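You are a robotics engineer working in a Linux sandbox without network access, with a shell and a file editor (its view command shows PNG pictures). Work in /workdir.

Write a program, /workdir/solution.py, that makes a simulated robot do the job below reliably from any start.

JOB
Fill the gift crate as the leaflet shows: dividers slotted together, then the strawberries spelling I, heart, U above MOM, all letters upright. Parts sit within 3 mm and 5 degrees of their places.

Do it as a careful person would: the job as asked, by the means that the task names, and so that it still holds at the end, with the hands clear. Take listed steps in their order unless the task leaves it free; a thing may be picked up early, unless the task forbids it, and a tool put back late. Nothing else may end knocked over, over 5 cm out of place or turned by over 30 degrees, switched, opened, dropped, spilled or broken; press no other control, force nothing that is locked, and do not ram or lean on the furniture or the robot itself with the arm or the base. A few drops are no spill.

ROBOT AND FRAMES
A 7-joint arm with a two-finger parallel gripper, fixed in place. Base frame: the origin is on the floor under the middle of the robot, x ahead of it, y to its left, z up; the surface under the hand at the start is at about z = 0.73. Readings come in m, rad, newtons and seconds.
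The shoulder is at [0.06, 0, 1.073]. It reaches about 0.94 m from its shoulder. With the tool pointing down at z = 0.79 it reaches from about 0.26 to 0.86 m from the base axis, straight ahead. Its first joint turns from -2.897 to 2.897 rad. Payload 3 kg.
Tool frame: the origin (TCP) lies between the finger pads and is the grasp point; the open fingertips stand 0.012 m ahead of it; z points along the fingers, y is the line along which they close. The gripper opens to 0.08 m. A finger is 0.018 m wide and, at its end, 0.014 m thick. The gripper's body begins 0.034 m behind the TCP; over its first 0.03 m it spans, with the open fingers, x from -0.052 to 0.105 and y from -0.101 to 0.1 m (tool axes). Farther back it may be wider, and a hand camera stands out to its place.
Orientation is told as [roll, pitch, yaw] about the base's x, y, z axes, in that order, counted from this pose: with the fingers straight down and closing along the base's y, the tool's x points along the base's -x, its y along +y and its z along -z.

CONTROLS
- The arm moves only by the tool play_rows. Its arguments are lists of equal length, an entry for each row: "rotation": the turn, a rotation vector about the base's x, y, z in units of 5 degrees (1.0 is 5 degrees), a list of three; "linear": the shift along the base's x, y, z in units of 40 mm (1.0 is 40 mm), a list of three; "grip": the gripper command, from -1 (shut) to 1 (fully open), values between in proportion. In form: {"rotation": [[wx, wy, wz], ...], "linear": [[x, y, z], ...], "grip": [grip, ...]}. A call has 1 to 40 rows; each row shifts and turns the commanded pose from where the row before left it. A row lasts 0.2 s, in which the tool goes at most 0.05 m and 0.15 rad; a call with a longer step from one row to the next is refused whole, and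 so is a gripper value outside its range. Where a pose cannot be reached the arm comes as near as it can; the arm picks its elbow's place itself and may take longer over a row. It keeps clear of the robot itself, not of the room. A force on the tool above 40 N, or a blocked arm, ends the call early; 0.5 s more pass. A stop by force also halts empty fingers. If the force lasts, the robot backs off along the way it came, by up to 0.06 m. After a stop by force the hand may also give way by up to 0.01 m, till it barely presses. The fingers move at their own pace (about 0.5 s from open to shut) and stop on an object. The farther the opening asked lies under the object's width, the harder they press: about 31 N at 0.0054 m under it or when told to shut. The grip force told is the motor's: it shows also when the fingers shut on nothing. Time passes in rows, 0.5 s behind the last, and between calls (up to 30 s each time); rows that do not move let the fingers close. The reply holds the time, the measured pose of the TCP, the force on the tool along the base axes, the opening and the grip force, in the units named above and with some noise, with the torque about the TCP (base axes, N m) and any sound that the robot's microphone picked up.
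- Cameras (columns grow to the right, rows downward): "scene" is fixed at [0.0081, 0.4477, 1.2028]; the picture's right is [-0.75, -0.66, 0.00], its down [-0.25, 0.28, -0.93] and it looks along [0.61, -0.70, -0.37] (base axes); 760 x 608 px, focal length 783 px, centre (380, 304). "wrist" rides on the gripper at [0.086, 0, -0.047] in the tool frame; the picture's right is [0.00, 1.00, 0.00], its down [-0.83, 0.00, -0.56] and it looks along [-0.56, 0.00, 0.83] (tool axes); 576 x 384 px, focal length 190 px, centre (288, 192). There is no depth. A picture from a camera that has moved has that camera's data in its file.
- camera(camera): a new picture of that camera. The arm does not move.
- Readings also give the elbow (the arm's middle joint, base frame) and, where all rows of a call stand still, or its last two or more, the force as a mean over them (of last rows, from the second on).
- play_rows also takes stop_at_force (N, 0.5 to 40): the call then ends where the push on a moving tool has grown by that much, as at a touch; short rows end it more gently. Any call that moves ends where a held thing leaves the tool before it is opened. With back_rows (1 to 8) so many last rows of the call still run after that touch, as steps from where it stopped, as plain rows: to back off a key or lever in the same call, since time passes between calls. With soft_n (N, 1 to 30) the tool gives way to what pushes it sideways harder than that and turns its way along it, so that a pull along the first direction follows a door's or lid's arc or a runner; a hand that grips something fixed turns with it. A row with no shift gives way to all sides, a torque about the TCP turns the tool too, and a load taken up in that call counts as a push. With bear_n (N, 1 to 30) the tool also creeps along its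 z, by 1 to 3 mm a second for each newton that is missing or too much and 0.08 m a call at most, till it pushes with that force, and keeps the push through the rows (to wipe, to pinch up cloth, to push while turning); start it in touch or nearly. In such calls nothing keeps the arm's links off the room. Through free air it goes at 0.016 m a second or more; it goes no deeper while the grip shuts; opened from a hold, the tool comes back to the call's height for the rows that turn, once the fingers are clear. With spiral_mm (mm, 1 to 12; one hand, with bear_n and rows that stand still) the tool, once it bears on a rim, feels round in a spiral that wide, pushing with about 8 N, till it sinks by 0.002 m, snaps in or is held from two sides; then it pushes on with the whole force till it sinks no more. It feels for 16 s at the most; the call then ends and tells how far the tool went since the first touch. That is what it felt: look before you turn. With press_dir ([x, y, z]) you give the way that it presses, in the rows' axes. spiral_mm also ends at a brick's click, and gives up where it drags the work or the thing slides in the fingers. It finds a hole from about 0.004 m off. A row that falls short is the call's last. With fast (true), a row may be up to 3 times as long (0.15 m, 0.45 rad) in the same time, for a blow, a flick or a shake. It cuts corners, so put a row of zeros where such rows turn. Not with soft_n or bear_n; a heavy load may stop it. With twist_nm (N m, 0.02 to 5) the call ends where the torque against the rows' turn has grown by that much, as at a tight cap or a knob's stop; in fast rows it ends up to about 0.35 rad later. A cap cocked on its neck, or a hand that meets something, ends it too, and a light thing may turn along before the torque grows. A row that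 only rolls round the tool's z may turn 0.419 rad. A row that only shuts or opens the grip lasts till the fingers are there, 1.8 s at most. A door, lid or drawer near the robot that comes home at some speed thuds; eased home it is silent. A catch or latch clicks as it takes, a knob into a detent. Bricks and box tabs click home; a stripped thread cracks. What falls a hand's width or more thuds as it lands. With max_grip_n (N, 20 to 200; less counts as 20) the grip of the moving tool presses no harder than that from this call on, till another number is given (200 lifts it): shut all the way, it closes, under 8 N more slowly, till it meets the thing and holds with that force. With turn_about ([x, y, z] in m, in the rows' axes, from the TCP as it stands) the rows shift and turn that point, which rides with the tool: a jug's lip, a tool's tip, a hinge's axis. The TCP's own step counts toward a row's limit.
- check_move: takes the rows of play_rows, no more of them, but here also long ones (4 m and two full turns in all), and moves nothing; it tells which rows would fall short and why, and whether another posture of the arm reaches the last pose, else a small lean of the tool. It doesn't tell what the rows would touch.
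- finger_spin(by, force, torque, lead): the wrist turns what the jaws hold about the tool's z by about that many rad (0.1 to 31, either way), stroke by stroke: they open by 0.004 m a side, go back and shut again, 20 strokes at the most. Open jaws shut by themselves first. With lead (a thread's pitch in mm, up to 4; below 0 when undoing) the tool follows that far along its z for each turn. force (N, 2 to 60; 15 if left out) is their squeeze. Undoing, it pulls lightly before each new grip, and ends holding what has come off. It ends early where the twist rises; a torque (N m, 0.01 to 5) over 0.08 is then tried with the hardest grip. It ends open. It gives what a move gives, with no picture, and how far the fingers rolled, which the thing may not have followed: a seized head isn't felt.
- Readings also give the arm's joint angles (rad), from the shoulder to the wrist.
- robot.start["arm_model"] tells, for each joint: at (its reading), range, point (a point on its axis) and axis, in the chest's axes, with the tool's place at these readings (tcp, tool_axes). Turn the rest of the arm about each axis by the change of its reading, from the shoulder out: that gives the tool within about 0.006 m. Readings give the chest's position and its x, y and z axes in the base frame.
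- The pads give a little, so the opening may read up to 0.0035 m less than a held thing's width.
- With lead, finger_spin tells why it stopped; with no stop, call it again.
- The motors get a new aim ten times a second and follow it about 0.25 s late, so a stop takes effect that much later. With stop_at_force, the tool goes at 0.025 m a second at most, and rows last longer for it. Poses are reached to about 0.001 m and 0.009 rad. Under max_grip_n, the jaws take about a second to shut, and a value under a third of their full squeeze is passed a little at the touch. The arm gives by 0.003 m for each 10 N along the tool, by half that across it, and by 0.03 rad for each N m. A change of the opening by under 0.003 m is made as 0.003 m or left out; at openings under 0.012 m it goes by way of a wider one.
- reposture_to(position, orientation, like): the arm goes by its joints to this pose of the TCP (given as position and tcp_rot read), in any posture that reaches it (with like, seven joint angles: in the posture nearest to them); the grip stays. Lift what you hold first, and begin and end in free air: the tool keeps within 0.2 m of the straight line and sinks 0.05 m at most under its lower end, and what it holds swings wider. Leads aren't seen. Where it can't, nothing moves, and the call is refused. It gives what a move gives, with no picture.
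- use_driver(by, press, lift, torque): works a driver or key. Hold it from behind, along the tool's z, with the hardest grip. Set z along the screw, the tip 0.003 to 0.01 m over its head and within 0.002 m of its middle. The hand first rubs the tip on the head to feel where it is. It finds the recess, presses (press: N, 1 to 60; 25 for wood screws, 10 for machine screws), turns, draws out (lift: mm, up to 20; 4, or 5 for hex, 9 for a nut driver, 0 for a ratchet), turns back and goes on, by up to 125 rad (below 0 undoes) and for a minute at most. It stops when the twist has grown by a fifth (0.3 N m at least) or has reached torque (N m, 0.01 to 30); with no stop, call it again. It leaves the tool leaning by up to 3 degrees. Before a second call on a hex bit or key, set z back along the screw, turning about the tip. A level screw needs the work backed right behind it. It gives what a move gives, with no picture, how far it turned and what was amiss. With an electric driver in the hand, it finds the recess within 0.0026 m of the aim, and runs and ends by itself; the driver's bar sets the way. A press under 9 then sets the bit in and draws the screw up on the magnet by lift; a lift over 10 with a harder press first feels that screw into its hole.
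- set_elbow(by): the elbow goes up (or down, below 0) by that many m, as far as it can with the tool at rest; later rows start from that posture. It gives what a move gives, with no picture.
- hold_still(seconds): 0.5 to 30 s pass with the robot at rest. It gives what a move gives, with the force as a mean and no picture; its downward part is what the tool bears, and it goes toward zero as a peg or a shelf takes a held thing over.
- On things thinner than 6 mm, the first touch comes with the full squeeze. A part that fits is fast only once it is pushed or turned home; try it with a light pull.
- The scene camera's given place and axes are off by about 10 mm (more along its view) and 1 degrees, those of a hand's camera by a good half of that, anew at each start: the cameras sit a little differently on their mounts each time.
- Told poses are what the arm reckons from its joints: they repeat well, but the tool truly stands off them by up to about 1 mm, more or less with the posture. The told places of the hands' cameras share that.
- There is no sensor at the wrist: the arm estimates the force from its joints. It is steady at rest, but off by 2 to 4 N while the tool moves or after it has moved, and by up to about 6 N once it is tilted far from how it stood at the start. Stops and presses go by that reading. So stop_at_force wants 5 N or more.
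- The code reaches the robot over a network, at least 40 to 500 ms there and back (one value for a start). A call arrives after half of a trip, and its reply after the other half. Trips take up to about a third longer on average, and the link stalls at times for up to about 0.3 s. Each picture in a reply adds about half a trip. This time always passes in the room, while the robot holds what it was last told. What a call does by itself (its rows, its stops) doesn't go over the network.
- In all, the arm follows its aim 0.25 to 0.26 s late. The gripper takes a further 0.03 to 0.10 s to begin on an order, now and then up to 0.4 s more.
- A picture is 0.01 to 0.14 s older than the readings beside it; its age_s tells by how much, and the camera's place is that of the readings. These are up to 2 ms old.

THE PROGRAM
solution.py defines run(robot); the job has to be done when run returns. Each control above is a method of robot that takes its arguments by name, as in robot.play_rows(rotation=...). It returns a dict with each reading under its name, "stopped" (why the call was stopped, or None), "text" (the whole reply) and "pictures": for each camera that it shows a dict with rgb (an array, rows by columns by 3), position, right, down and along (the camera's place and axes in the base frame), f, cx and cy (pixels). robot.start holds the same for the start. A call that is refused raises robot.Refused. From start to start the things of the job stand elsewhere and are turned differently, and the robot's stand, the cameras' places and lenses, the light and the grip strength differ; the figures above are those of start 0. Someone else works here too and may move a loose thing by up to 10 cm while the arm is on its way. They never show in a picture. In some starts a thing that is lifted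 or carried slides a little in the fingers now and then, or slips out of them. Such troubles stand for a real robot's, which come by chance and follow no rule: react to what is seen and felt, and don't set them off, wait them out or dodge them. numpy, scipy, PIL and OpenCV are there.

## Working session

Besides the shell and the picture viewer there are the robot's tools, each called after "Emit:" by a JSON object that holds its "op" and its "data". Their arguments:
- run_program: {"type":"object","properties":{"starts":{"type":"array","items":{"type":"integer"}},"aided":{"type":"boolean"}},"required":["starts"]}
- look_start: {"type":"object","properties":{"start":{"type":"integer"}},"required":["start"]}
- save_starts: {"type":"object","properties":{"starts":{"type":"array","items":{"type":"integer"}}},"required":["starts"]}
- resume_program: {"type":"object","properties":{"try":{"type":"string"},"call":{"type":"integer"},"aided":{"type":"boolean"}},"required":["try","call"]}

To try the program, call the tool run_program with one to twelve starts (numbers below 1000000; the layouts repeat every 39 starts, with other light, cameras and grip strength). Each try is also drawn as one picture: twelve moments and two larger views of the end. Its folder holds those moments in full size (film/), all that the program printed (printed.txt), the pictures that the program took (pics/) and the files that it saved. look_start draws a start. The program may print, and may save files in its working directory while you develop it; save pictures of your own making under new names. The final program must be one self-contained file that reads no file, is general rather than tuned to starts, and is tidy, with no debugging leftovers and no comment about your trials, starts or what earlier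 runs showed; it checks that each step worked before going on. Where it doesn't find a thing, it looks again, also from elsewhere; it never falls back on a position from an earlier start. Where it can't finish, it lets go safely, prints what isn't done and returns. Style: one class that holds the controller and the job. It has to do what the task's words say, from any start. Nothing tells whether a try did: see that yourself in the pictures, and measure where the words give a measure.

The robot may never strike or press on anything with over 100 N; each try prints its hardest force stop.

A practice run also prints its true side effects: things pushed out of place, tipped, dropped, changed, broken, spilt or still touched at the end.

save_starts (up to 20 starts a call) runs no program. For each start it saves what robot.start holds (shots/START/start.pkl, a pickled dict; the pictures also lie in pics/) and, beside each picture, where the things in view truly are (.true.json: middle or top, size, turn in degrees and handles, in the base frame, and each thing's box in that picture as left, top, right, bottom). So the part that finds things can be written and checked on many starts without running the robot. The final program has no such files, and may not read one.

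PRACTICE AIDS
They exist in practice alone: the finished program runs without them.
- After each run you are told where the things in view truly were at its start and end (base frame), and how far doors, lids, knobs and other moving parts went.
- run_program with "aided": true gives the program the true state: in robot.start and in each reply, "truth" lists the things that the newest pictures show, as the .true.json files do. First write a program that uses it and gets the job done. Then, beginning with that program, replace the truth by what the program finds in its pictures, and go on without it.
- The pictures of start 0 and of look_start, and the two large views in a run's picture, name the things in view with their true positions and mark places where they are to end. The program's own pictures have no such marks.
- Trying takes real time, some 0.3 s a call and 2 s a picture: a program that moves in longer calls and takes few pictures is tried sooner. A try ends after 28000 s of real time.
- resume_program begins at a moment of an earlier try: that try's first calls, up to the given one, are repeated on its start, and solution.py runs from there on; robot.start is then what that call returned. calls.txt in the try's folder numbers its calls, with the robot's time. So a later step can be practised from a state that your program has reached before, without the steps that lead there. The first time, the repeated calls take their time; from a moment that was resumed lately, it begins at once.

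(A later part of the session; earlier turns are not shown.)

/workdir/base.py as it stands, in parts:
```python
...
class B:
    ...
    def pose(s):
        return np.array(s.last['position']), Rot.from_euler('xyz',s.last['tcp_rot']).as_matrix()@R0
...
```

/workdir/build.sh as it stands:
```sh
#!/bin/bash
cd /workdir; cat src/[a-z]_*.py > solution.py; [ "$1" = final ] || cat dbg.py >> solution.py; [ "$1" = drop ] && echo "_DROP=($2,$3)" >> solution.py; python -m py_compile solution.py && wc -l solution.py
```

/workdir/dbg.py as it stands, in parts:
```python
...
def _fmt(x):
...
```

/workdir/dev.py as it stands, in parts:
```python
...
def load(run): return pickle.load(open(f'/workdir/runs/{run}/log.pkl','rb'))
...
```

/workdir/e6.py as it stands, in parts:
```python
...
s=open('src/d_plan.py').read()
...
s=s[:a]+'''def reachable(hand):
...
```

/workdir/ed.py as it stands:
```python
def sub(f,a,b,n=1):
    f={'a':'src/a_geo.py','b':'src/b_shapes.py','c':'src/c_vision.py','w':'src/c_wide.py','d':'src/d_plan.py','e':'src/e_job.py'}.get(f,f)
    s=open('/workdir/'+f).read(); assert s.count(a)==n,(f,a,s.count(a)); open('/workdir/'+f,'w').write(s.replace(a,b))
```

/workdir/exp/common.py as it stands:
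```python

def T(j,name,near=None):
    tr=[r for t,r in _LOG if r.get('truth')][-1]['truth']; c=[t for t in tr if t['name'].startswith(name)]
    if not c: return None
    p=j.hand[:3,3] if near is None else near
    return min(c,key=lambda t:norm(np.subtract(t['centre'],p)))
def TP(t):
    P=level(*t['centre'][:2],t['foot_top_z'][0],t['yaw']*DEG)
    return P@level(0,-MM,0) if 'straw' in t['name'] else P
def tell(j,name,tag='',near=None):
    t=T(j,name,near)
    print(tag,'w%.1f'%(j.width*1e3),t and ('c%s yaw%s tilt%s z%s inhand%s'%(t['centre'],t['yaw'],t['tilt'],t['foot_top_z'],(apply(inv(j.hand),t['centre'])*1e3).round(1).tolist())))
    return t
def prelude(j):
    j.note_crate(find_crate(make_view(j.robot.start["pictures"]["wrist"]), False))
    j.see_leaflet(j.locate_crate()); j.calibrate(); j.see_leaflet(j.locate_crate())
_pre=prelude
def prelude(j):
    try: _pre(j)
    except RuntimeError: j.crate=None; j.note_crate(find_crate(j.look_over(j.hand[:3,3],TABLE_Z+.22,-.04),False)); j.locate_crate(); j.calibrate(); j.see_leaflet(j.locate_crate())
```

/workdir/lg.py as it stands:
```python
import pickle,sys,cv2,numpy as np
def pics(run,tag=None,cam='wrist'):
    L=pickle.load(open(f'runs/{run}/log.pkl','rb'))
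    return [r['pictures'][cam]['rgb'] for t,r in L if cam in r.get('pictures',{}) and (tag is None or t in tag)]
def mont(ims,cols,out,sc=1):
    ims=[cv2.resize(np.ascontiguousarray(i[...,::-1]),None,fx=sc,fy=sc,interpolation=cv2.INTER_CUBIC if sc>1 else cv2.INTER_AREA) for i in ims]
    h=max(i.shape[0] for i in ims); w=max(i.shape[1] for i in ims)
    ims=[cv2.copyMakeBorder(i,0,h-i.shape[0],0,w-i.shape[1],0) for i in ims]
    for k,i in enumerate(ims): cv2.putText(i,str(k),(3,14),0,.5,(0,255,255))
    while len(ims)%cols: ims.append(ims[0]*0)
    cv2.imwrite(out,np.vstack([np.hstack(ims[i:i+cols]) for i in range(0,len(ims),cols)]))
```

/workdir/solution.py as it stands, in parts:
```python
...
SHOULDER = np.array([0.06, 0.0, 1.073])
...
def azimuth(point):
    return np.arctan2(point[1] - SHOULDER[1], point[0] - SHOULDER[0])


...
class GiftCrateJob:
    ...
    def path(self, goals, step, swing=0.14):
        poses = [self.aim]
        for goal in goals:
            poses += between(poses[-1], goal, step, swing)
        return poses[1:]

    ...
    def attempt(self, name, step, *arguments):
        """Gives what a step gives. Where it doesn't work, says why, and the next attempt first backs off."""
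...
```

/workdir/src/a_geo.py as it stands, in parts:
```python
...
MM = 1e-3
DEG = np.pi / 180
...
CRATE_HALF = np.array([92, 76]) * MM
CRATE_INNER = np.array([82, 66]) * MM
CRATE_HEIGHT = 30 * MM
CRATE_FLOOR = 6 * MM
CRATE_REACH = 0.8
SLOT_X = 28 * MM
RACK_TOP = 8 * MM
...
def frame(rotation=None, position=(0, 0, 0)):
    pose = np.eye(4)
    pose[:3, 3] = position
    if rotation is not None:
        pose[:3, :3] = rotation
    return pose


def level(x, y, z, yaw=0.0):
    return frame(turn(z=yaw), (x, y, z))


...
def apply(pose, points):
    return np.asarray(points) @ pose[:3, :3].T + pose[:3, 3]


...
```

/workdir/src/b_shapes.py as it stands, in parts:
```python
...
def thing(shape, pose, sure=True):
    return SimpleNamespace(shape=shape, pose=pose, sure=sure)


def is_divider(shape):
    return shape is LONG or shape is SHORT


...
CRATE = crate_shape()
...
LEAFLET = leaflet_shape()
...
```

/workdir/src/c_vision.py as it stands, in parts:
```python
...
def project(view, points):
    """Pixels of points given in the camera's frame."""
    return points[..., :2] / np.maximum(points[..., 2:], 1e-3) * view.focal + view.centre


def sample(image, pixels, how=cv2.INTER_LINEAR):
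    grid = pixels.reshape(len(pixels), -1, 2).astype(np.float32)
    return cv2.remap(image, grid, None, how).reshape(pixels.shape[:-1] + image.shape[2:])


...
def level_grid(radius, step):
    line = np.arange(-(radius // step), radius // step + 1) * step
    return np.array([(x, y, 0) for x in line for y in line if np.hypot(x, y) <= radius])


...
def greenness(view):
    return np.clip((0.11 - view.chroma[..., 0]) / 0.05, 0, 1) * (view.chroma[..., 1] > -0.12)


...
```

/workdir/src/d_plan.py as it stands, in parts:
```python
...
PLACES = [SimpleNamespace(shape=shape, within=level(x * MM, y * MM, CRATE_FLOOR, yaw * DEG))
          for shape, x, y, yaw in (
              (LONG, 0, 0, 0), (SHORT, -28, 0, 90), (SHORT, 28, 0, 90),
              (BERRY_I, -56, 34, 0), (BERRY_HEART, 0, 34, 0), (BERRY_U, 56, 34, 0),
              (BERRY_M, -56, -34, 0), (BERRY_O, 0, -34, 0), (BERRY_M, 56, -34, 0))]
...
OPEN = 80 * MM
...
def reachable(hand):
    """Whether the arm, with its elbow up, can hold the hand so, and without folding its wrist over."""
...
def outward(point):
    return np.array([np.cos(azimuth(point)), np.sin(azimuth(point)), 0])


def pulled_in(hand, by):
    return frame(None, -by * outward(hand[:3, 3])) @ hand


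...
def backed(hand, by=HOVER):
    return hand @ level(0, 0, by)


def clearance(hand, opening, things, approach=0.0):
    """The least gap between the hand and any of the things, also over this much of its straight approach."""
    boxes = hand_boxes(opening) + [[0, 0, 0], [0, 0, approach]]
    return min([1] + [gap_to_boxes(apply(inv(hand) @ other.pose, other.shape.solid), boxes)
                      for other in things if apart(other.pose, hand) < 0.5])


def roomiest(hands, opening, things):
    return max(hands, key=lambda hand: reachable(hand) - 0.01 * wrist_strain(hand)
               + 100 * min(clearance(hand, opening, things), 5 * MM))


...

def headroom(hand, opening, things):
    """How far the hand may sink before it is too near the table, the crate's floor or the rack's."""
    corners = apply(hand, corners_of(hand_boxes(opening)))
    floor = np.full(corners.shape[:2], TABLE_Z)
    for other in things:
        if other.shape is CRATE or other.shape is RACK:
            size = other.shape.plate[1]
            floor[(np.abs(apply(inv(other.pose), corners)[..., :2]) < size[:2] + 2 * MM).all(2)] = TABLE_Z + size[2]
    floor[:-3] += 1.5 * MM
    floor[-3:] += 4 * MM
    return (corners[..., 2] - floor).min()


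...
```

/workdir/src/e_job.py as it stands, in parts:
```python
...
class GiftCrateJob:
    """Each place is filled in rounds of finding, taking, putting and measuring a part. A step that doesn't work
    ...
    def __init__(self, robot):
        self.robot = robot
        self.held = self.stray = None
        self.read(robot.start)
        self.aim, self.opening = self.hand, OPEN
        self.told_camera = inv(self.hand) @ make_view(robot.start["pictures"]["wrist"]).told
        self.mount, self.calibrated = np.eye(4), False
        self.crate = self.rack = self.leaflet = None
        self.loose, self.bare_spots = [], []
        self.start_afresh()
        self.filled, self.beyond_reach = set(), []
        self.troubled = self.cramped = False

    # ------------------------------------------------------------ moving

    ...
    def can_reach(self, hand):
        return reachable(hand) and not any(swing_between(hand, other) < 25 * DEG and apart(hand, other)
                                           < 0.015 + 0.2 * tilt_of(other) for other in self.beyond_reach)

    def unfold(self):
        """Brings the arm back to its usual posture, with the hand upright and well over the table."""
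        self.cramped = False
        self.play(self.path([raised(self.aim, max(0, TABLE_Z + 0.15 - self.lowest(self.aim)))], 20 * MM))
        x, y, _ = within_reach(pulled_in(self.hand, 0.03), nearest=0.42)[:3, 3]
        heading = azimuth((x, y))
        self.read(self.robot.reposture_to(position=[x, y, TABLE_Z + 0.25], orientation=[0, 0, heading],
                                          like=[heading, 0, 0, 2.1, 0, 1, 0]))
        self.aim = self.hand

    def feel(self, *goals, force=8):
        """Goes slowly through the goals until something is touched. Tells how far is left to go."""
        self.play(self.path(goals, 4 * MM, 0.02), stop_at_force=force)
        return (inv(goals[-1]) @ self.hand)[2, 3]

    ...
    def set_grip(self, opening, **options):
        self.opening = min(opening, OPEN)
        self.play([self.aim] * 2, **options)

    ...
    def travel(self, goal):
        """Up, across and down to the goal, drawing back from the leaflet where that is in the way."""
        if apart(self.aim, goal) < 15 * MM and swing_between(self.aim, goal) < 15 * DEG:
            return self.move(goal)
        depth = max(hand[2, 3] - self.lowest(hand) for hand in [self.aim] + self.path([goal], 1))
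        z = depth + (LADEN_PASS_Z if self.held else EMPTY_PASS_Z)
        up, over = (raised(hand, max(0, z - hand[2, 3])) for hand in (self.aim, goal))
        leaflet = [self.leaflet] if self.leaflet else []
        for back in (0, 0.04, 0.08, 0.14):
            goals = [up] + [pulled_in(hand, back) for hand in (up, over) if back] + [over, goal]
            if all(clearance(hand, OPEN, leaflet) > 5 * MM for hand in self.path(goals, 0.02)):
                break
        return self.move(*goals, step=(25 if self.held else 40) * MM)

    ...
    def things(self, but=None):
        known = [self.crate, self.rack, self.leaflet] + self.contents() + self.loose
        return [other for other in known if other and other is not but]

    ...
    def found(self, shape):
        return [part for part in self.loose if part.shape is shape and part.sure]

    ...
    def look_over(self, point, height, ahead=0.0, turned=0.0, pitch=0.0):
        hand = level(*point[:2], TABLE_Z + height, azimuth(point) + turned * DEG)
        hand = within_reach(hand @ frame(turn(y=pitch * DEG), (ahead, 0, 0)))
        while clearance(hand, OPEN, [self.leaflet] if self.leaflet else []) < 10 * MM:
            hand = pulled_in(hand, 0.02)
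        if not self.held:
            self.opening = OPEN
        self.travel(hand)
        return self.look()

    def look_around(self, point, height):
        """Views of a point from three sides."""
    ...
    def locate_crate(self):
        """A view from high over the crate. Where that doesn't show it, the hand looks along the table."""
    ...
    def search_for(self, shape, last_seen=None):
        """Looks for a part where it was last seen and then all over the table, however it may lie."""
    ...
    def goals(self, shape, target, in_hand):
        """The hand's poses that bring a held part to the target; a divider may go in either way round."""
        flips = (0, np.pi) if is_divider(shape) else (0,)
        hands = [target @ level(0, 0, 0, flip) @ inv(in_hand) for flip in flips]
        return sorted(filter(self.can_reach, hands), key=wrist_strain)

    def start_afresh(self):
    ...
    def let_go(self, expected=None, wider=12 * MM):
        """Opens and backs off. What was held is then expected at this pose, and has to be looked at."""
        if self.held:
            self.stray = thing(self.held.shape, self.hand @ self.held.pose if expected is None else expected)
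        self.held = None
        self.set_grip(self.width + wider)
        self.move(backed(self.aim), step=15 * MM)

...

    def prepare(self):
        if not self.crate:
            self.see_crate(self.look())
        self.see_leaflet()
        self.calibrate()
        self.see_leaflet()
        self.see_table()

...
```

View /workdir/runs/057_start209/film.png

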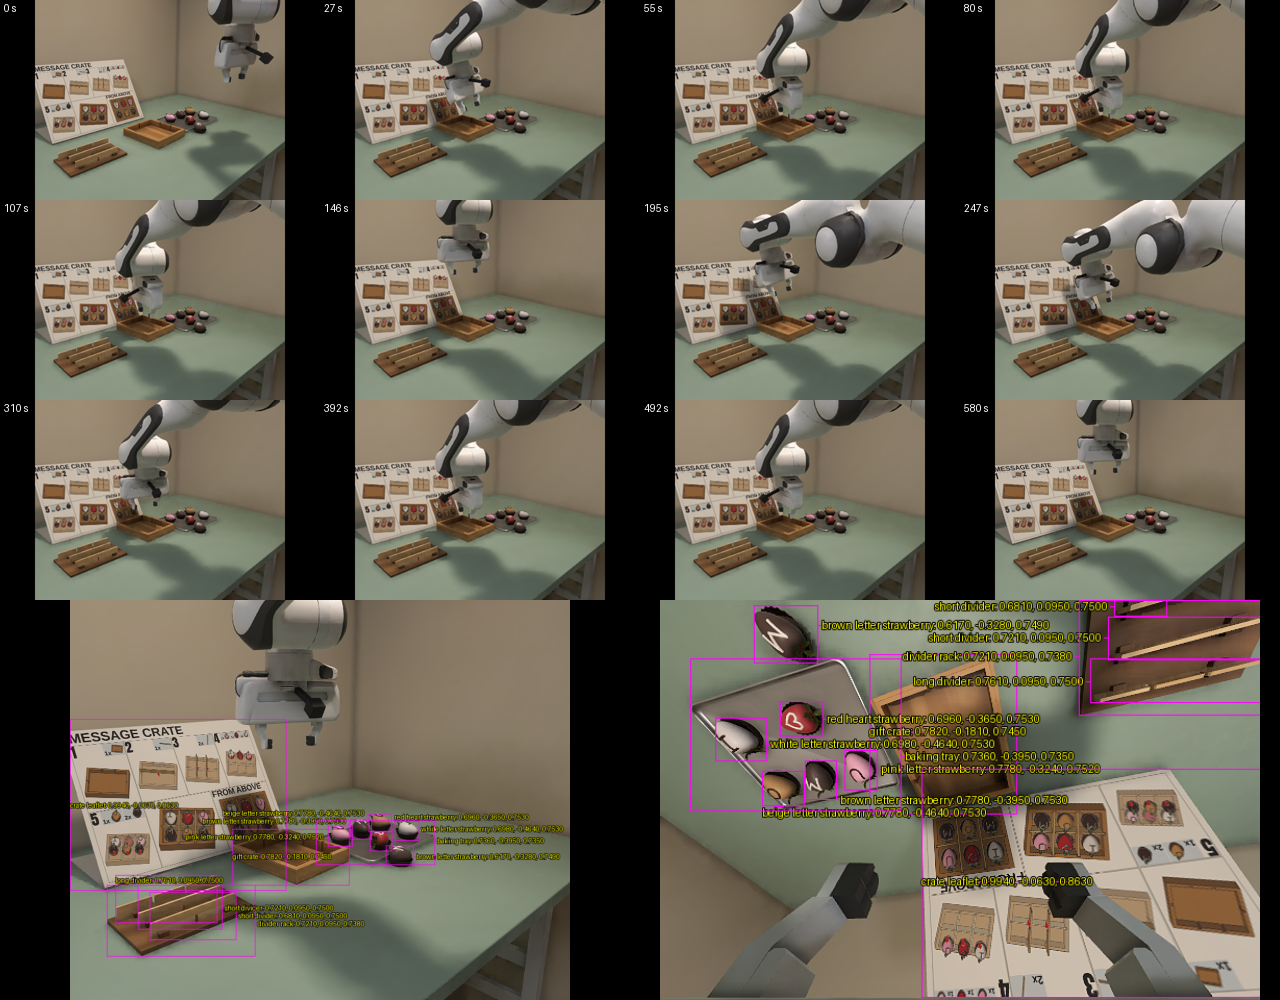

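```bash
cd /workdir && cat > t40.py <<'E'
import json,glob,numpy as np,os
from solution import *
rows={}
for d in glob.glob('shots/*'):
    i=int(os.path.basename(d))
    T={}
    for c in ('scene','wrist'):
        try:
            for t in json.load(open(f'{d}/pics/000_{c}.true.json'))['things']: T.setdefault(t['name'],t)
        except Exception: pass
    if 'gift crate' in T:
        c=T['gift crate']; r=np.hypot(c['centre'][0]-.06,c['centre'][1])
        l=T.get('crate leaflet'); gap=None
        if l:
            a=np.radians(l['yaw']); n=np.array([-np.sin(a),np.cos(a)])
            gap=(np.array(l['centre'][:2])-c['centre'][:2])@n-0.075
        rows.setdefault(i%39,[]).append((i,r,c['yaw']-np.degrees(azimuth(c['centre'])),gap))
for k in sorted(rows):
    print(k,' | '.join('%d r%.3f y%.0f g%s'%(i,r,y,'%.3f'%g if g is not None else '-') for i,r,y,g in sorted(rows[k])[:4]))
E
python t40.py; cat dbg.py; cat mkres.py; ls exp; cat exp.sh
```

```text
0 0 r0.540 y15 g0.212 | 39 r0.540 y15 g- | 1014 r0.540 y15 g0.212 | 1053 r0.540 y15 g-
1 1 r0.573 y-149 g- | 1015 r0.573 y-149 g- | 1054 r0.573 y-149 g- | 1093 r0.573 y-149 g-
2 2 r0.623 y10 g- | 1016 r0.623 y10 g- | 1055 r0.623 y10 g- | 1094 r0.623 y10 g-
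3 3 r0.586 y-175 g- | 1017 r0.586 y-175 g- | 1056 r0.586 y-175 g- | 1095 r0.586 y-175 g-
4 4 r0.577 y-85 g- | 1018 r0.577 y-85 g- | 1057 r0.577 y-85 g- | 1096 r0.577 y-85 g-
5 5 r0.562 y-1 g- | 1019 r0.562 y-1 g- | 1058 r0.562 y-1 g- | 1097 r0.562 y-1 g-
6 6 r0.504 y164 g- | 1020 r0.504 y164 g- | 1059 r0.504 y165 g- | 1098 r0.504 y165 g-
7 7 r0.512 y-116 g- | 1021 r0.512 y-116 g0.256 | 1060 r0.512 y-116 g- | 1099 r0.512 y-116 g-
8 8 r0.556 y-77 g0.274 | 1022 r0.556 y-77 g- | 1061 r0.556 y-77 g- | 1100 r0.556 y-77 g-
9 9 r0.578 y-74 g- | 1023 r0.578 y-74 g- | 1062 r0.578 y-74 g- | 1101 r0.578 y-74 g-
10 10 r0.632 y-189 g- | 1024 r0.632 y-189 g- | 1063 r0.632 y-189 g- | 1102 r0.632 y-189 g-
11 11 r0.620 y-164 g- | 1025 r0.620 y-164 g- | 1064 r0.620 y-164 g- | 1103 r0.620 y-164 g-
12 12 r0.530 y-79 g- | 1026 r0.530 y-79 g- | 1065 r0.530 y-79 g- | 1104 r0.530 y-79 g-
13 13 r0.673 y-80 g- | 1027 r0.673 y-80 g- | 1066 r0.673 y-80 g- | 1105 r0.673 y-80 g-
14 14 r0.676 y18 g- | 1028 r0.676 y18 g- | 1067 r0.676 y18 g- | 1106 r0.676 y18 g-
15 15 r0.594 y-17 g- | 1029 r0.594 y-17 g0.189 | 1068 r0.594 y-17 g- | 1107 r0.594 y-17 g-
16 16 r0.613 y-208 g- | 1030 r0.613 y-208 g- | 1069 r0.613 y-208 g- | 1108 r0.613 y-208 g-
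17 17 r0.596 y-69 g- | 1031 r0.596 y-69 g- | 1070 r0.596 y-69 g- | 1109 r0.596 y-69 g-
18 18 r0.630 y24 g- | 1032 r0.630 y24 g- | 1071 r0.630 y24 g- | 1110 r0.630 y24 g-
19 19 r0.575 y83 g- | 1033 r0.575 y83 g- | 1072 r0.575 y83 g- | 1111 r0.575 y83 g-
20 20 r0.558 y-115 g- | 1034 r0.558 y-115 g- | 1073 r0.558 y-115 g- | 1112 r0.558 y-115 g-
21 21 r0.681 y-9 g- | 1035 r0.681 y-9 g- | 1074 r0.681 y-9 g- | 1113 r0.681 y-9 g-
22 22 r0.621 y-177 g- | 1036 r0.621 y-177 g0.196 | 1075 r0.621 y-177 g- | 1114 r0.621 y-177 g-
23 23 r0.532 y4 g- | 1037 r0.532 y4 g- | 1076 r0.532 y4 g- | 1115 r0.532 y4 g-
24 24 r0.575 y-22 g- | 1038 r0.575 y-22 g- | 1077 r0.575 y-22 g- | 1116 r0.575 y-22 g-
25 25 r0.559 y119 g- | 1000 r0.559 y119 g- | 1039 r0.559 y119 g- | 1078 r0.559 y119 g-
26 26 r0.562 y-20 g- | 1001 r0.562 y-20 g- | 1040 r0.562 y-20 g- | 1079 r0.562 y-20 g0.228
27 27 r0.574 y64 g- | 1002 r0.574 y64 g- | 1041 r0.574 y64 g0.200 | 1080 r0.574 y64 g-
28 28 r0.499 y83 g0.262 | 1003 r0.499 y83 g- | 1042 r0.499 y83 g- | 1081 r0.499 y83 g0.262
29 29 r0.669 y96 g- | 1004 r0.669 y96 g- | 1043 r0.669 y96 g- | 1082 r0.669 y96 g-
30 30 r0.654 y-88 g- | 1005 r0.654 y-88 g- | 1044 r0.654 y-88 g- | 1083 r0.654 y-88 g-
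31 31 r0.555 y-66 g- | 1006 r0.554 y-66 g- | 1045 r0.554 y-66 g- | 1084 r0.554 y-66 g-
32 32 r0.512 y87 g0.244 | 1007 r0.512 y87 g- | 1046 r0.512 y87 g- | 1085 r0.512 y87 g-
33 33 r0.636 y-82 g- | 1008 r0.636 y-82 g- | 1047 r0.636 y-82 g- | 1086 r0.636 y-82 g-
34 34 r0.669 y-97 g- | 1009 r0.669 y-97 g- | 1048 r0.669 y-97 g- | 1087 r0.669 y-97 g-
35 35 r0.690 y-85 g- | 1010 r0.690 y-85 g- | 1049 r0.690 y-85 g- | 1088 r0.690 y-85 g-
36 36 r0.564 y-56 g- | 1011 r0.564 y-56 g- | 1050 r0.564 y-56 g- | 1089 r0.564 y-56 g-
37 37 r0.641 y-171 g- | 1012 r0.641 y-171 g- | 1051 r0.641 y-171 g- | 1090 r0.641 y-171 g-
38 38 r0.623 y-72 g- | 1013 r0.623 y-72 g- | 1052 r0.623 y-72 g0.185 | 1091 r0.623 y-72 g-


# ================= DEV ONLY
import pickle as _pk, time as _tm, traceback as _tb, sys as _sys
_DROP=None
_LOG=[]; _TXT=[]; _DEP=[0]; _U=np.array([MM,MM,MM,DEG,DEG,DEG])
def _fmt(x):
    if isinstance(x,np.ndarray) and x.shape==(4,4): return '<%.1f %.1f %.1f y%.1f t%.1f>'%(*(x[:3,3]*1e3),yaw_of(x)/DEG,tilt_of(x)/DEG)
    if isinstance(x,np.ndarray) and x.shape==(6,): return str((x/_U).round(1).tolist())
    if isinstance(x,np.ndarray): return str(x.round(3).tolist()) if x.size<7 else 'arr'
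    if isinstance(x,SimpleNamespace):
        if hasattr(x,'image'): return 'view'
        if hasattr(x,'shape'): return x.shape.name+(_fmt(x.pose) if hasattr(x,'pose') else '')+(' q%.2f'%x.quality if hasattr(x,'quality') else '')+(' e%.2f m%.2f'%(x.edges,x.merit) if hasattr(x,'edges') else '')+(' n%.2f/%.2f'%tuple(x.notch) if hasattr(x,'notch') else '')
        if hasattr(x,'cost') and hasattr(x,'kind'): return '%s c%.0f o%.0f %s'%(x.kind,x.cost,x.opening*1e3,_fmt(x.hand))
        return getattr(x,'name','ns')
    if isinstance(x,(tuple,list)): return '('+', '.join(map(_fmt,x[:9]))+')'
    if isinstance(x,float): return '%.4f'%x
    return str(x)
def _say(s): _TXT.append('  '*_DEP[0]+s)
class _Proxy:
    def __init__(s,r): s.r=r; s.start=r.start; s.Refused=r.Refused; _LOG.append(('start',r.start)); s.n=0; s.p=0; s.job=None; s.dropped=set(); s.rng=np.random.default_rng(int(_tm.time()*1e3)%2**31)
    def __getattr__(s,name):
        def f(**kw):
            j=s.job; cut=False
            if name=='play_rows' and j.held and len(kw['grip'])>5 and 'stop_at_force' not in kw and _DROP:
                key=j.held.shape.name+str(len(j.filled)); rate=_DROP[0 if j.held.shape.body is None else 1]
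                if key not in s.dropped and s.rng.random()<rate:
                    k=int(s.rng.uniform(.15,.95)*len(kw['grip'])); k=min(k,int(s.rng.integers(2,6))) if s.rng.random()<.7 else k; cut=True; kw={a:b[:k+2] for a,b in kw.items()}; kw['grip']=[-1 if i<k else 1 for i in range(len(kw['grip']))]
                s.dropped.add(key)
            r=getattr(s.r,name)(**kw)
            if cut: r=dict(r,stopped='DEV DROP the held thing left the tool'); j.opening=.08
            s.n+=1; r2=dict(r); j=s.job
            if name=='camera':
                r2['state']=dict(mount=j.mount,crate=j.crate and j.crate.pose,held=j.held and (j.held.shape.name,j.held.pose.copy()),loose=[(p.shape.name,p.pose) for p in j.loose if p.sure],rack=j.rack and j.rack.pose,stray=j.stray and (j.stray.shape.name,j.stray.pose),width=j.width,leaflet=j.leaflet and j.leaflet.pose,filled=sorted(j.filled))
                _say('#%d PIC %d'%(s.n,s.p)); s.p+=1
            else:
                t=r['text'].split('\n'); snd=[l for l in t if 'ound' in l or 'heard' in l]
                _say('#%d t%.0f %s rows %d -> %s y%.1f w%.1f gf%.0f F%s %s %s'%(s.n,r['time'],name,len(kw.get('grip',[])),(np.array(r['position'])*1e3).round(1).tolist(),r['tcp_rot'][2]/DEG,r['grip_width']*1e3,r['gripper_force'],np.round(r['force']).tolist(),(r['stopped'] or '')[:60] or ('REACH' if 'reach' in r['text'] else ''),snd or ''))
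            _LOG.append(('pic' if name=='camera' else name,r2)); return r
        return f
_QUIET={'holds','read','play','path','move','contents','things','missing','goals','look','note_loose','note_crate','set_grip','target','found','forget','lowest','check_held','stations','travel','look_over','is_ready','put','can_reach','start_afresh','attempt','hover','advance','approach','see_leaflet_'}
_KEY={'long divider':'long','short divider':'short','berry I':'white','berry heart':'red','berry U':'pink','berry M':'brown','berry O':'beige'}
def _truth(f):
    tr=[r for t,r in _LOG if r.get('truth')]
    if not tr: return ''
    c=[t for r in tr[-3:][::-1] for t in r['truth'] if t['name'].startswith(_KEY[f.shape.name])]
    if not c: return 'TRUTH none'
    p=apply(f.pose,[0,MM,19*MM] if f.shape.body is not None else f.shape.middle); t=min(c,key=lambda t:round(norm(t['centre']-p)/.02))
    return 'TRUTH d%s tilt%d dyaw%.0f'%(((p-t['centre'])*1e3).round(1).tolist(),t['tilt'],wrap(2*(np.arctan2(f.pose[1,0],f.pose[0,0])-t['yaw']*DEG))/2/DEG)
def _wrap(name,fn):
    def g(self,*a,**k):
        _say(name+_fmt(a)); i=len(_TXT); _DEP[0]+=1
        try: r=fn(self,*a,**k)
        except Exception as e: _DEP[0]-=1; _say('!! %s: %r'%(name,e)); raise
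        _DEP[0]-=1; x=''
        if name=='see_crate': x=' '+_fmt(self.crate)
        if name in('see_berries','see_dividers'): x=' '+_fmt(self.loose)
        if name=='see_held' and self.held: x=' inhand '+_fmt(to_twist(inv(level(0,0,0,round(yaw_of(self.held.pose)/(np.pi/2))*np.pi/2))@self.held.pose))
        if name in('find_in','see_part','see_held') and r is not None: x+=' '+_truth(r)
        if name=='is_seated': x=' off %.1fmm %.1fdeg'%tuple(np.array(misplacement(a[0],self.target(a[1])))/[MM,DEG])
        if name=='is_seated':
            w=inv(self.target(a[1]))@a[0].pose; x+=' rel %s'%np.r_[w[:3,3]*1e3,yaw_of(w)/DEG].round(1).tolist()
        if name=='calibrate': x=_fmt(to_twist(self.mount))
        if name=='see_leaflet': x=_fmt(self.leaflet)
        if r is not None or x:
            if len(_TXT)==i: _TXT[-1]+=' = '+_fmt(r)+x
            else: _say('= '+_fmt(r)+x)
        return r
    return g
for _n,_f in list(vars(GiftCrateJob).items()):
    if callable(_f) and not _n.startswith('_') and _n not in _QUIET and not isinstance(_f,staticmethod): setattr(GiftCrateJob,_n,_wrap(_n,_f))
_fa=find_anyhow
def find_anyhow(views,guess,known,radius):
    f=_fa(views,guess,known,radius)
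    _LOG.append(('find',dict(pic=sum(t=='pic' for t,r in _LOG),guess=(guess.shape.name,guess.pose),known=[(k.shape.name,k.pose) for k in known],radius=radius,pose=f.pose))); return f
def run(robot):
    p=_Proxy(robot); t0=_tm.process_time()
    try:
        p.job=GiftCrateJob(p); p.job.run()
    except BaseException: print(_tb.format_exc()[-500:])
    tr=[r for t,r in _LOG if r.get('truth')]
    if tr:
        T=tr[-1]['truth']; c=[t for t in T if t['name']=='gift crate']
        if c and p.job.crate:
            C=level(*c[0]['centre'][:2],.73,c[0]['yaw']*DEG)
            if abs(wrap(yaw_of(C)-yaw_of(p.job.crate.pose)))>1.5: C=C@level(0,0,0,np.pi)
            o=[]
            for k,pl in enumerate(PLACES):
                b=pl.shape.body is not None; P=C@pl.within@level(0,MM*b,0); key=['long','short','short','white','red','pink','brown','beige','brown'][k]
                c=[t for t in T if t['name'].startswith(key)]
                if not c: o.append(key+'?'); continue
                t=min(c,key=lambda t:norm(np.array(t['centre'][:2])-P[:2,3])); d=apply(inv(P),t['centre'])*1e3; a=wrap(t['yaw']*DEG-yaw_of(P))
                o.append('%.0f,%.0f,%.0f/%.0f%s'%(d[0],d[1],t['foot_top_z'][0]*1e3-736,(a if b else wrap(2*a)/2)/DEG,'t%d'%t['tilt'] if t['tilt'] else ''))
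            print('ERR',' '.join(o))
    print('calls',p.n,'pics',p.p,'cpu %.0f'%(_tm.process_time()-t0))
    open('trace.txt','w').write('\n'.join(_TXT)+'\n'); _pk.dump(_LOG,open('log.pkl','wb'))
# mkres.py RUN CALL EXP : solution.py that restores the job's state of that moment and runs exp/EXP.py
import sys,glob,pickle,numpy as np
run,call,exp=sys.argv[1],int(sys.argv[2]),sys.argv[3]
L=[r for t,r in pickle.load(open(f'runs/{run}/log.pkl','rb')) if t not in('find','start')]
s=L[call-1]['state']
def lit(x):
    if isinstance(x,np.ndarray): return 'np.array(%r)'%x.tolist()
    if isinstance(x,dict): return '{'+','.join('%r:%s'%(k,lit(v)) for k,v in x.items())+'}'
    if isinstance(x,(list,tuple)): return '['+','.join(map(lit,x))+']'
    return repr(x if not isinstance(x,np.floating) else float(x))
src=''.join(open(f).read() for f in sorted(glob.glob('src/[a-z]_*.py')))+open('dbg.py').read()
src+='\n_S='+lit(s)+'''
_SH={s.name:s for s in BERRIES+(LONG,SHORT)}
def _restore(j):
    s=_S; j.mount=s['mount']; j.calibrated=True; j.crate=thing(CRATE,s['crate']); j.filled=set(s['filled'])
    j.rack=s['rack'] is not None and thing(RACK,s['rack']) or None; j.leaflet=s['leaflet'] is not None and thing(LEAFLET,s['leaflet']) or None
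    j.loose=[SimpleNamespace(shape=_SH[n],pose=p,sure=True,view_count=1) for n,p in s['loose']]; j.stray=s['stray'] and thing(_SH[s['stray'][0]],s['stray'][1])
    if s['held']: j.held=SimpleNamespace(shape=_SH[s['held'][0]],pose=s['held'][1],direct=True); j.opening=0.0
    else: j.opening=min(s['width'],.08)
_orig=GiftCrateJob.run
'''+open(f'exp/{exp}.py').read()+'''
def _run(j): _restore(j); experiment(j)
GiftCrateJob.run=_run
'''
open('solution.py','w').write(src); compile(src,'s','exec'); print('ok')
a1.py
a2.py
a3.py
a4.py
b1.py
b2.py
common.py
d1.py
g23.py
g8.py
go.py
go6.py
n1.py
n2.py
pry.py
roll.py
#!/bin/bash
cd /workdir; cat src/[a-z]_*.py dbg.py exp/common.py exp/$1.py > solution.py; python -m py_compile solution.py && echo built
```

```bash
cd /workdir && cp -r src old/src_057 && cat ed.py && cat exp/common.py exp/go.py exp/go6.py && cat dev.py | head -60
```

```text
def sub(f,a,b,n=1):
    f={'a':'src/a_geo.py','b':'src/b_shapes.py','c':'src/c_vision.py','w':'src/c_wide.py','d':'src/d_plan.py','e':'src/e_job.py'}.get(f,f)
    s=open('/workdir/'+f).read(); assert s.count(a)==n,(f,a,s.count(a)); open('/workdir/'+f,'w').write(s.replace(a,b))

def T(j,name,near=None):
    tr=[r for t,r in _LOG if r.get('truth')][-1]['truth']; c=[t for t in tr if t['name'].startswith(name)]
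    if not c: return None
    p=j.hand[:3,3] if near is None else near
    return min(c,key=lambda t:norm(np.subtract(t['centre'],p)))
def TP(t):
    P=level(*t['centre'][:2],t['foot_top_z'][0],t['yaw']*DEG)
    return P@level(0,-MM,0) if 'straw' in t['name'] else P
def tell(j,name,tag='',near=None):
    t=T(j,name,near)
    print(tag,'w%.1f'%(j.width*1e3),t and ('c%s yaw%s tilt%s z%s inhand%s'%(t['centre'],t['yaw'],t['tilt'],t['foot_top_z'],(apply(inv(j.hand),t['centre'])*1e3).round(1).tolist())))
    return t
def prelude(j):
    j.note_crate(find_crate(make_view(j.robot.start["pictures"]["wrist"]), False))
    j.see_leaflet(j.locate_crate()); j.calibrate(); j.see_leaflet(j.locate_crate())
_pre=prelude
def prelude(j):
    try: _pre(j)
    except RuntimeError: j.crate=None; j.note_crate(find_crate(j.look_over(j.hand[:3,3],TABLE_Z+.22,-.04),False)); j.locate_crate(); j.calibrate(); j.see_leaflet(j.locate_crate())
def experiment(j):
    if not j.stray and not j.held and 'STRAY' in globals(): j.stray=STRAY(j)
    j.see_table() if not j.held else None
    _orig(j)
STRAY=lambda j: thing(BERRY_M,level(.565,-.031,.76),sure=False)
def experiment(j):
    if not j.stray and not j.held and 'STRAY' in globals(): j.stray=STRAY(j)
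    j.see_table() if not j.held else None
    _orig(j)
import glob,pickle,json,time
for f in sorted(glob.glob('/workdir/src/[a-z]_*.py')): exec(compile(open(f).read(),f,'exec'))
from lg import mont
np.set_printoptions(suppress=True,linewidth=200)
def load(run): return pickle.load(open(f'/workdir/runs/{run}/log.pkl','rb'))
def told(p): return make_view(p).told
def toolpose(r): return frame(Rotation.from_euler('xyz',r['tcp_rot']).as_matrix(),r['position'])
def wviews(L,tags,mount=np.eye(4),margin=6*MM):
    nominal=inv(toolpose(L[0][1]))@told(L[0][1]['pictures']['wrist']); out=[]; w=.08
    for t,r in L:
        w=r.get('grip_width',w)
        if t in tags and 'wrist' in r.get('pictures',{}):
            v=make_view(r['pictures']['wrist'],mount); v.tool=v.told@inv(nominal); v.screens=[(v.tool,finger_boxes(w,margin))]; v.truth=r.get('truth'); v.w=w; out.append(v)
    return out
def tpose(t):
    T=level(*t['centre'][:2],t['foot_top_z'][0],t['yaw']*DEG)
    return T@level(0,-MM,0) if 'straw' in t['name'] else T
def draw(v,items,sc=2):
    im=cv2.resize(np.clip(255*(v.image/255)**.8,0,255).astype(np.uint8),None,fx=sc,fy=sc,interpolation=cv2.INTER_CUBIC)
    for shape,pose in items:
        m=match_edges(v,shape,pose,2)
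        for q,n,o,w in zip(m.pixels,m.normals,m.offsets,m.weights):
            q=(q-o*n+.5)*sc-.5; cv2.circle(im,(int(q[0]*8),int(q[1]*8)),6,(0,255,0) if w>.5 and abs(o)<.9 else (255,0,255),-1,cv2.LINE_AA,3)
    return im
RUNS=['006_start%d'%i for i in (1,2,7,9,12,14,16,21,29,33)]
NAMES={'white':BERRY_I,'red':BERRY_HEART,'pink':BERRY_U,'brown':BERRY_M,'beige':BERRY_O,'long':LONG,'short':SHORT}
NS=SimpleNamespace
U=np.array([MM,MM,MM,DEG,DEG,DEG])
def pviews(run):
    L=load(run); nominal=inv(toolpose(L[0][1]))@told(L[0][1]['pictures']['wrist']); out=[]
    for t,r in L:
        if t=='pic' and 'wrist' in r['pictures']:
            s=r['state']; v=make_view(r['pictures']['wrist'],s['mount']); v.hand=v.told@inv(nominal); v.screens=[(v.hand,finger_boxes(s['width'],MM))]; v.truth=r.get('truth'); v.state=s; out.append(v)
    return out
SH={s.name:s for s in BERRIES+(LONG,SHORT)}
def crop(v,items,pt,half=40,sc=6):
    c=project(v,apply(inv(v.pose),pt)); im=draw(v,items,sc); im=cv2.copyMakeBorder(im,*[half*sc]*4,0)
    x,y=((c+.5)*sc).astype(int)+half*sc; return im[max(y-half*sc,0):y+half*sc,max(x-half*sc,0):x+half*sc]
class Lazy:
    def __init__(s,L):
        s.nominal=inv(toolpose(L[0][1]))@told(L[0][1]['pictures']['wrist']); s.P=[r for t,r in L if t=='pic' and 'wrist' in r['pictures']]
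    def __getitem__(s,k):
        if isinstance(k,slice): return [s[i] for i in range(*k.indices(len(s.P)))]
        r=s.P[k]; st=r['state']; v=make_view(r['pictures']['wrist'],st['mount']); v.hand=v.told@inv(s.nominal); v.screens=[(v.hand,finger_boxes(st['width'],MM))]; v.truth=r.get('truth'); v.state=st; return v
```

```bash
cd /workdir && cat > p60.py <<'E'
from ed import sub
sub('a','CRATE_REACH = 0.8\n','CRATE_REACH = 0.82\n')
sub('d','''def headroom(''','''def clutter(view, crate, shift):
    """The share of the ground that a shifted crate would newly cover which is not bare table."""
    outline = apply(crate, CRATE.points * [1.1, 1.1, 0])
    ground = np.vstack([outline + share * shift for share in (0.5, 1)])
    ground = ground[(np.abs(apply(inv(crate), ground)[:, :2]) > 1.05 * CRATE_HALF).any(1)]
    return 1 - sample(view.green, project(view, apply(inv(view.pose), ground))).mean()


def wall_grips(crate):
    """Poses of the hand astride the crate's walls, between the slots, on the side that faces the robot."""
    x, y = (CRATE_HALF + CRATE_INNER) / 2
    spots = [(a * x, b * y / 2, np.pi / 2) for a, b in product((1, -1), repeat=2)]
    spots += [(a * 2 * SLOT_X, b * y, 0) for a, b in product((1, 0, -1), (1, -1))]
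    hands = [crate @ level(u, v, CRATE_HEIGHT, yaw + flip) for u, v, yaw in spots for flip in (0, np.pi)]
    return [hand for hand in hands if (hand - crate)[:3, 3] @ outward(crate[:3, 3]) < -30 * MM]


def headroom(''')
sub('d','sample(view.green, project','sample(greenness(view), project')
sub('e','''        self.troubled = self.cramped = False
''','''        self.troubled = self.cramped = False
        self.crate_draws = 0
''')
sub('e','''    def unfold(self):''','''    def leaflet_gap(self, hand):
        return clearance(hand, OPEN, [self.leaflet] if self.leaflet else [])

    def unfold(self):''')
sub('e','''        leaflet = [self.leaflet] if self.leaflet else []
        for back''','''        for back''')
sub('e','all(clearance(hand, OPEN, leaflet) > 5 * MM for','all(self.leaflet_gap(hand) > 5 * MM for')
sub('e','''        while clearance(hand, OPEN, [self.leaflet] if self.leaflet else []) < 10 * MM:
            hand = pulled_in(hand, 0.02)
''','''        hand = max((pulled_in(hand, by) for by in np.arange(0, 0.3, 0.02)),
                   key=lambda each: (self.leaflet_gap(each) > 10 * MM, self.can_reach(each)))
''')
sub('e','''        return sorted(filter(self.can_reach, hands), key=wrist_strain)
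''','''        return sorted((hand for hand in hands if self.can_reach(hand) and self.leaflet_gap(hand) > 3 * MM),
                      key=wrist_strain)
''')
sub('e','''    def prepare(self):''','''    def is_handy(self, crate):
        """Whether the upright hand, turned one way or the other, gets to each place of a crate that stands so."""
        def gets_to(place):
            yaws = (0, np.pi) if is_divider(place.shape) else (np.pi / 2, -np.pi / 2)
            hands = [crate @ place.within @ level(0, 0, 27 * MM, yaw) for yaw in yaws]
            return any(reachable(hand) and self.leaflet_gap(hand) > 10 * MM for hand in hands)
        return all(map(gets_to, PLACES))

    def draw_crate(self):
        """Slides a crate that stands too far out, or too near the leaflet, over bare table, held by one wall."""
        self.crate_draws += 1
        self.locate_crate()
        crate = self.crate.pose
        view = self.look_over(pulled_in(crate, 0.08)[:3, 3], 0.2)
        shift = min((shift for shift in level_grid(0.13, 10 * MM) if shift @ outward(crate[:3, 3]) < 0
                     and self.is_handy(pulled_in(frame(None, shift) @ crate, -10 * MM))),
                    key=lambda each: norm(each) + 0.3 * clutter(view, crate, each))
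        self.opening = 30 * MM
        hand = roomiest(wall_grips(crate), self.opening, self.things())
        self.travel(backed(hand))
        if self.feel(hand) > 2.5 * MM:
            raise RuntimeError("the fingers met something at the crate's wall")
        self.set_grip(0.0, max_grip_n=20)
        self.feel(frame(None, shift) @ self.aim, force=15)
        self.crate.pose = frame(None, (self.hand - hand)[:3, 3] * [1, 1, 0]) @ crate
        self.let_go(wider=20 * MM)
        self.locate_crate()

    def prepare(self):''')
sub('e','''        if not self.held:
            if not self.found(shape):
                self.search_for(shape)
''','''        if not self.held:
            if self.crate_draws < 3 and not self.is_handy(self.crate.pose):
                return self.draw_crate()
            if not self.found(shape):
                self.search_for(shape)
''')
E
PYTHONPATH=. python p60.py && sed -i "s/_QUIET={'holds',/_QUIET={'leaflet_gap','is_handy','holds',/" dbg.py && ./build.sh && cat > t41.py <<'E'
from dev import *
# handy for all layouts (truth)?  needs leaflet truth: from run outputs
import os
j=GiftCrateJob.__new__(GiftCrateJob); j.leaflet=None
for i in range(39):
    T={}
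    for k in [i+39*m for m in range(0,30)]:
        for c in ('scene','wrist'):
            f=f'shots/{k}/pics/000_{c}.true.json'
            if os.path.exists(f):
                for t in json.load(open(f))['things']: T.setdefault(t['name'],t)
    c=T['gift crate']; C=level(*c['centre'][:2],.73,c['yaw']*DEG); l=T.get('crate leaflet')
    j.leaflet=None
    if l: j.leaflet=thing(LEAFLET,level(*l['centre'][:2],.73,l['yaw']*DEG)@level(0,-.075,0))
    t=time.time(); m=[d for d in range(0,110,10) if j.is_handy(pulled_in(C,-d*MM))]
    print(i,bool(l),max(m) if m else None,'%.3f'%((time.time()-t)/11),end=' | ')
E
python t41.py
```

```text
2126 solution.py
0 True 80 0.011 | 1 False 100 0.003 | 2 True 100 0.009 | 3 False 100 0.002 | 4 False 100 0.002 | 5 False 100 0.002 | 6 False 100 0.002 | 7 True 100 0.009 | 8 True 100 0.009 | 9 False 100 0.003 | 10 False 100 0.003 | 11 False 100 0.002 | 12 False 100 0.002 | 13 False 70 0.002 | 14 False 50 0.002 | 15 True 40 0.008 | 16 False 100 0.005 | 17 False 100 0.004 | 18 False 90 0.003 | 19 False 100 0.003 | 20 False 100 0.004 | 21 False 50 0.003 | 22 True 50 0.009 | 23 False 100 0.003 | 24 False 100 0.004 | 25 False 100 0.005 | 26 True 70 0.011 | 27 True 80 0.012 | 28 True 100 0.011 | 29 False 80 0.003 | 30 False 100 0.003 | 31 False 100 0.004 | 32 True 100 0.012 | 33 False 100 0.003 | 34 False 80 0.003 | 35 False 60 0.003 | 36 False 100 0.003 | 37 False 90 0.003 | 38 True 70 0.011 | 
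```

```bash
cd /workdir && cat > exp/far.py <<'E'
_orig=GiftCrateJob.run
def _slide(j,shift):
    crate=j.crate.pose; j.opening=30*MM
    hand=roomiest(wall_grips(crate),j.opening,j.things()); j.travel(backed(hand)); j.feel(hand); j.set_grip(0.0,max_grip_n=20)
    j.feel(frame(None,shift)@j.aim,force=15); j.crate.pose=frame(None,(j.hand-hand)[:3,3]*[1,1,0])@crate; j.let_go(wider=20*MM)
def _run(j):
    for _ in range(4):
        if not j.calibrated: j.attempt('prep',j.prepare)
    c=j.crate.pose; out=outward(c[:3,3])
    if MODE=='near':
        _slide(j,-0.09*out); j.locate_crate(); print('moved',_fmt(c),_fmt(j.crate)); return
    lf=inv(j.leaflet.pose)
    d=max(d for d in np.arange(0,.101,.005) if apply(lf@frame(None,d*out)@c,CRATE.points)[:,1].max()<-8*MM and norm(c[:2,3]-SHOULDER[:2])+d<.8)
    _slide(j,d*out); print('pushed %.0f mm, r %.3f'%(d*1e3,norm(j.crate.pose[:2,3]-SHOULDER[:2])))
    j.opening=OPEN; s=j.robot.start; home=frame(Rotation.from_euler("xyz",s["tcp_rot"]).as_matrix(),s["position"]); j.travel(home)
    j.mount,j.calibrated=np.eye(4),False; j.crate=j.rack=j.leaflet=None; j.loose,j.bare_spots=[],[]
    _orig(j); print('draws',j.crate_draws)
GiftCrateJob.run=_run
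E
./exp.sh far; echo "MODE='near'" >> solution.py
```

```text
built
```

Emit:
{"op": "run_program", "data": {"starts": [35], "aided": true}}

```text
start 35: the program ran to its end; ended at 70 s after 27 calls; force stops 0; side effects: none; picture: runs/058_start35/film.png
truly, at the start (base frame, m): gift crate middle [0.517, 0.517, 0.745], turned -36.0 degrees; long divider middle [0.365, 0.711, 0.75], turned -45.0 degrees; short divider middle [0.308, 0.655, 0.75], turned -45.0 degrees; short divider middle [0.337, 0.683, 0.75], turned -45.0 degrees; white letter strawberry middle [0.721, 0.279, 0.753], turned -29.0 degrees; red heart strawberry middle [0.594, 0.271, 0.749], turned -98.0 degrees; pink letter strawberry middle [0.672, 0.433, 0.752], turned -35.0 degrees; brown letter strawberry middle [0.724, 0.385, 0.753], turned -55.0 degrees; beige letter strawberry middle [0.775, 0.338, 0.753], turned -21.0 degrees; brown letter strawberry middle [0.67, 0.327, 0.753], turned -38.0 degrees
truly, at the end (base frame, m): gift crate middle [0.457, 0.451, 0.745], turned -35.0 degrees; long divider middle [0.365, 0.711, 0.75], turned -45.0 degrees; short divider middle [0.308, 0.655, 0.75], turned -45.0 degrees; short divider middle [0.337, 0.683, 0.75], turned -45.0 degrees; white letter strawberry middle [0.721, 0.279, 0.753], turned -29.0 degrees; red heart strawberry middle [0.594, 0.271, 0.749], turned -98.0 degrees; pink letter strawberry middle [0.672, 0.433, 0.752], turned -35.0 degrees; brown letter strawberry middle [0.724, 0.385, 0.753], turned -55.0 degrees; beige letter strawberry middle [0.775, 0.338, 0.753], turned -21.0 degrees; brown letter strawberry middle [0.67, 0.327, 0.753], turned -38.0 degrees; baking tray middle [0.696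, 0.355, 0.735], turned -43.0 degrees; divider rack middle [0.337, 0.683, 0.738], turned -45.0 degrees; crate leaflet middle [0.701, 0.697, 0.863], turned -51.0 degrees
moved <516.5 516.4 729.1 y-35.6 t0.1> crate<456.7 450.0 729.0 y-35.4 t0.1> q0.96
ERR -224,160,2/-10 82,211,2/80 82,267,2/80 371,-24,-2/6 215,-104,-6/-63 130,74,-2/0 302,54,-2/-3 325,123,-2/14 190,54,-2/-3
calls 27 pics 11 cpu 14
```

```bash
cd /workdir && ./exp.sh far; echo "MODE='far'" >> solution.py
```

```text
built
```

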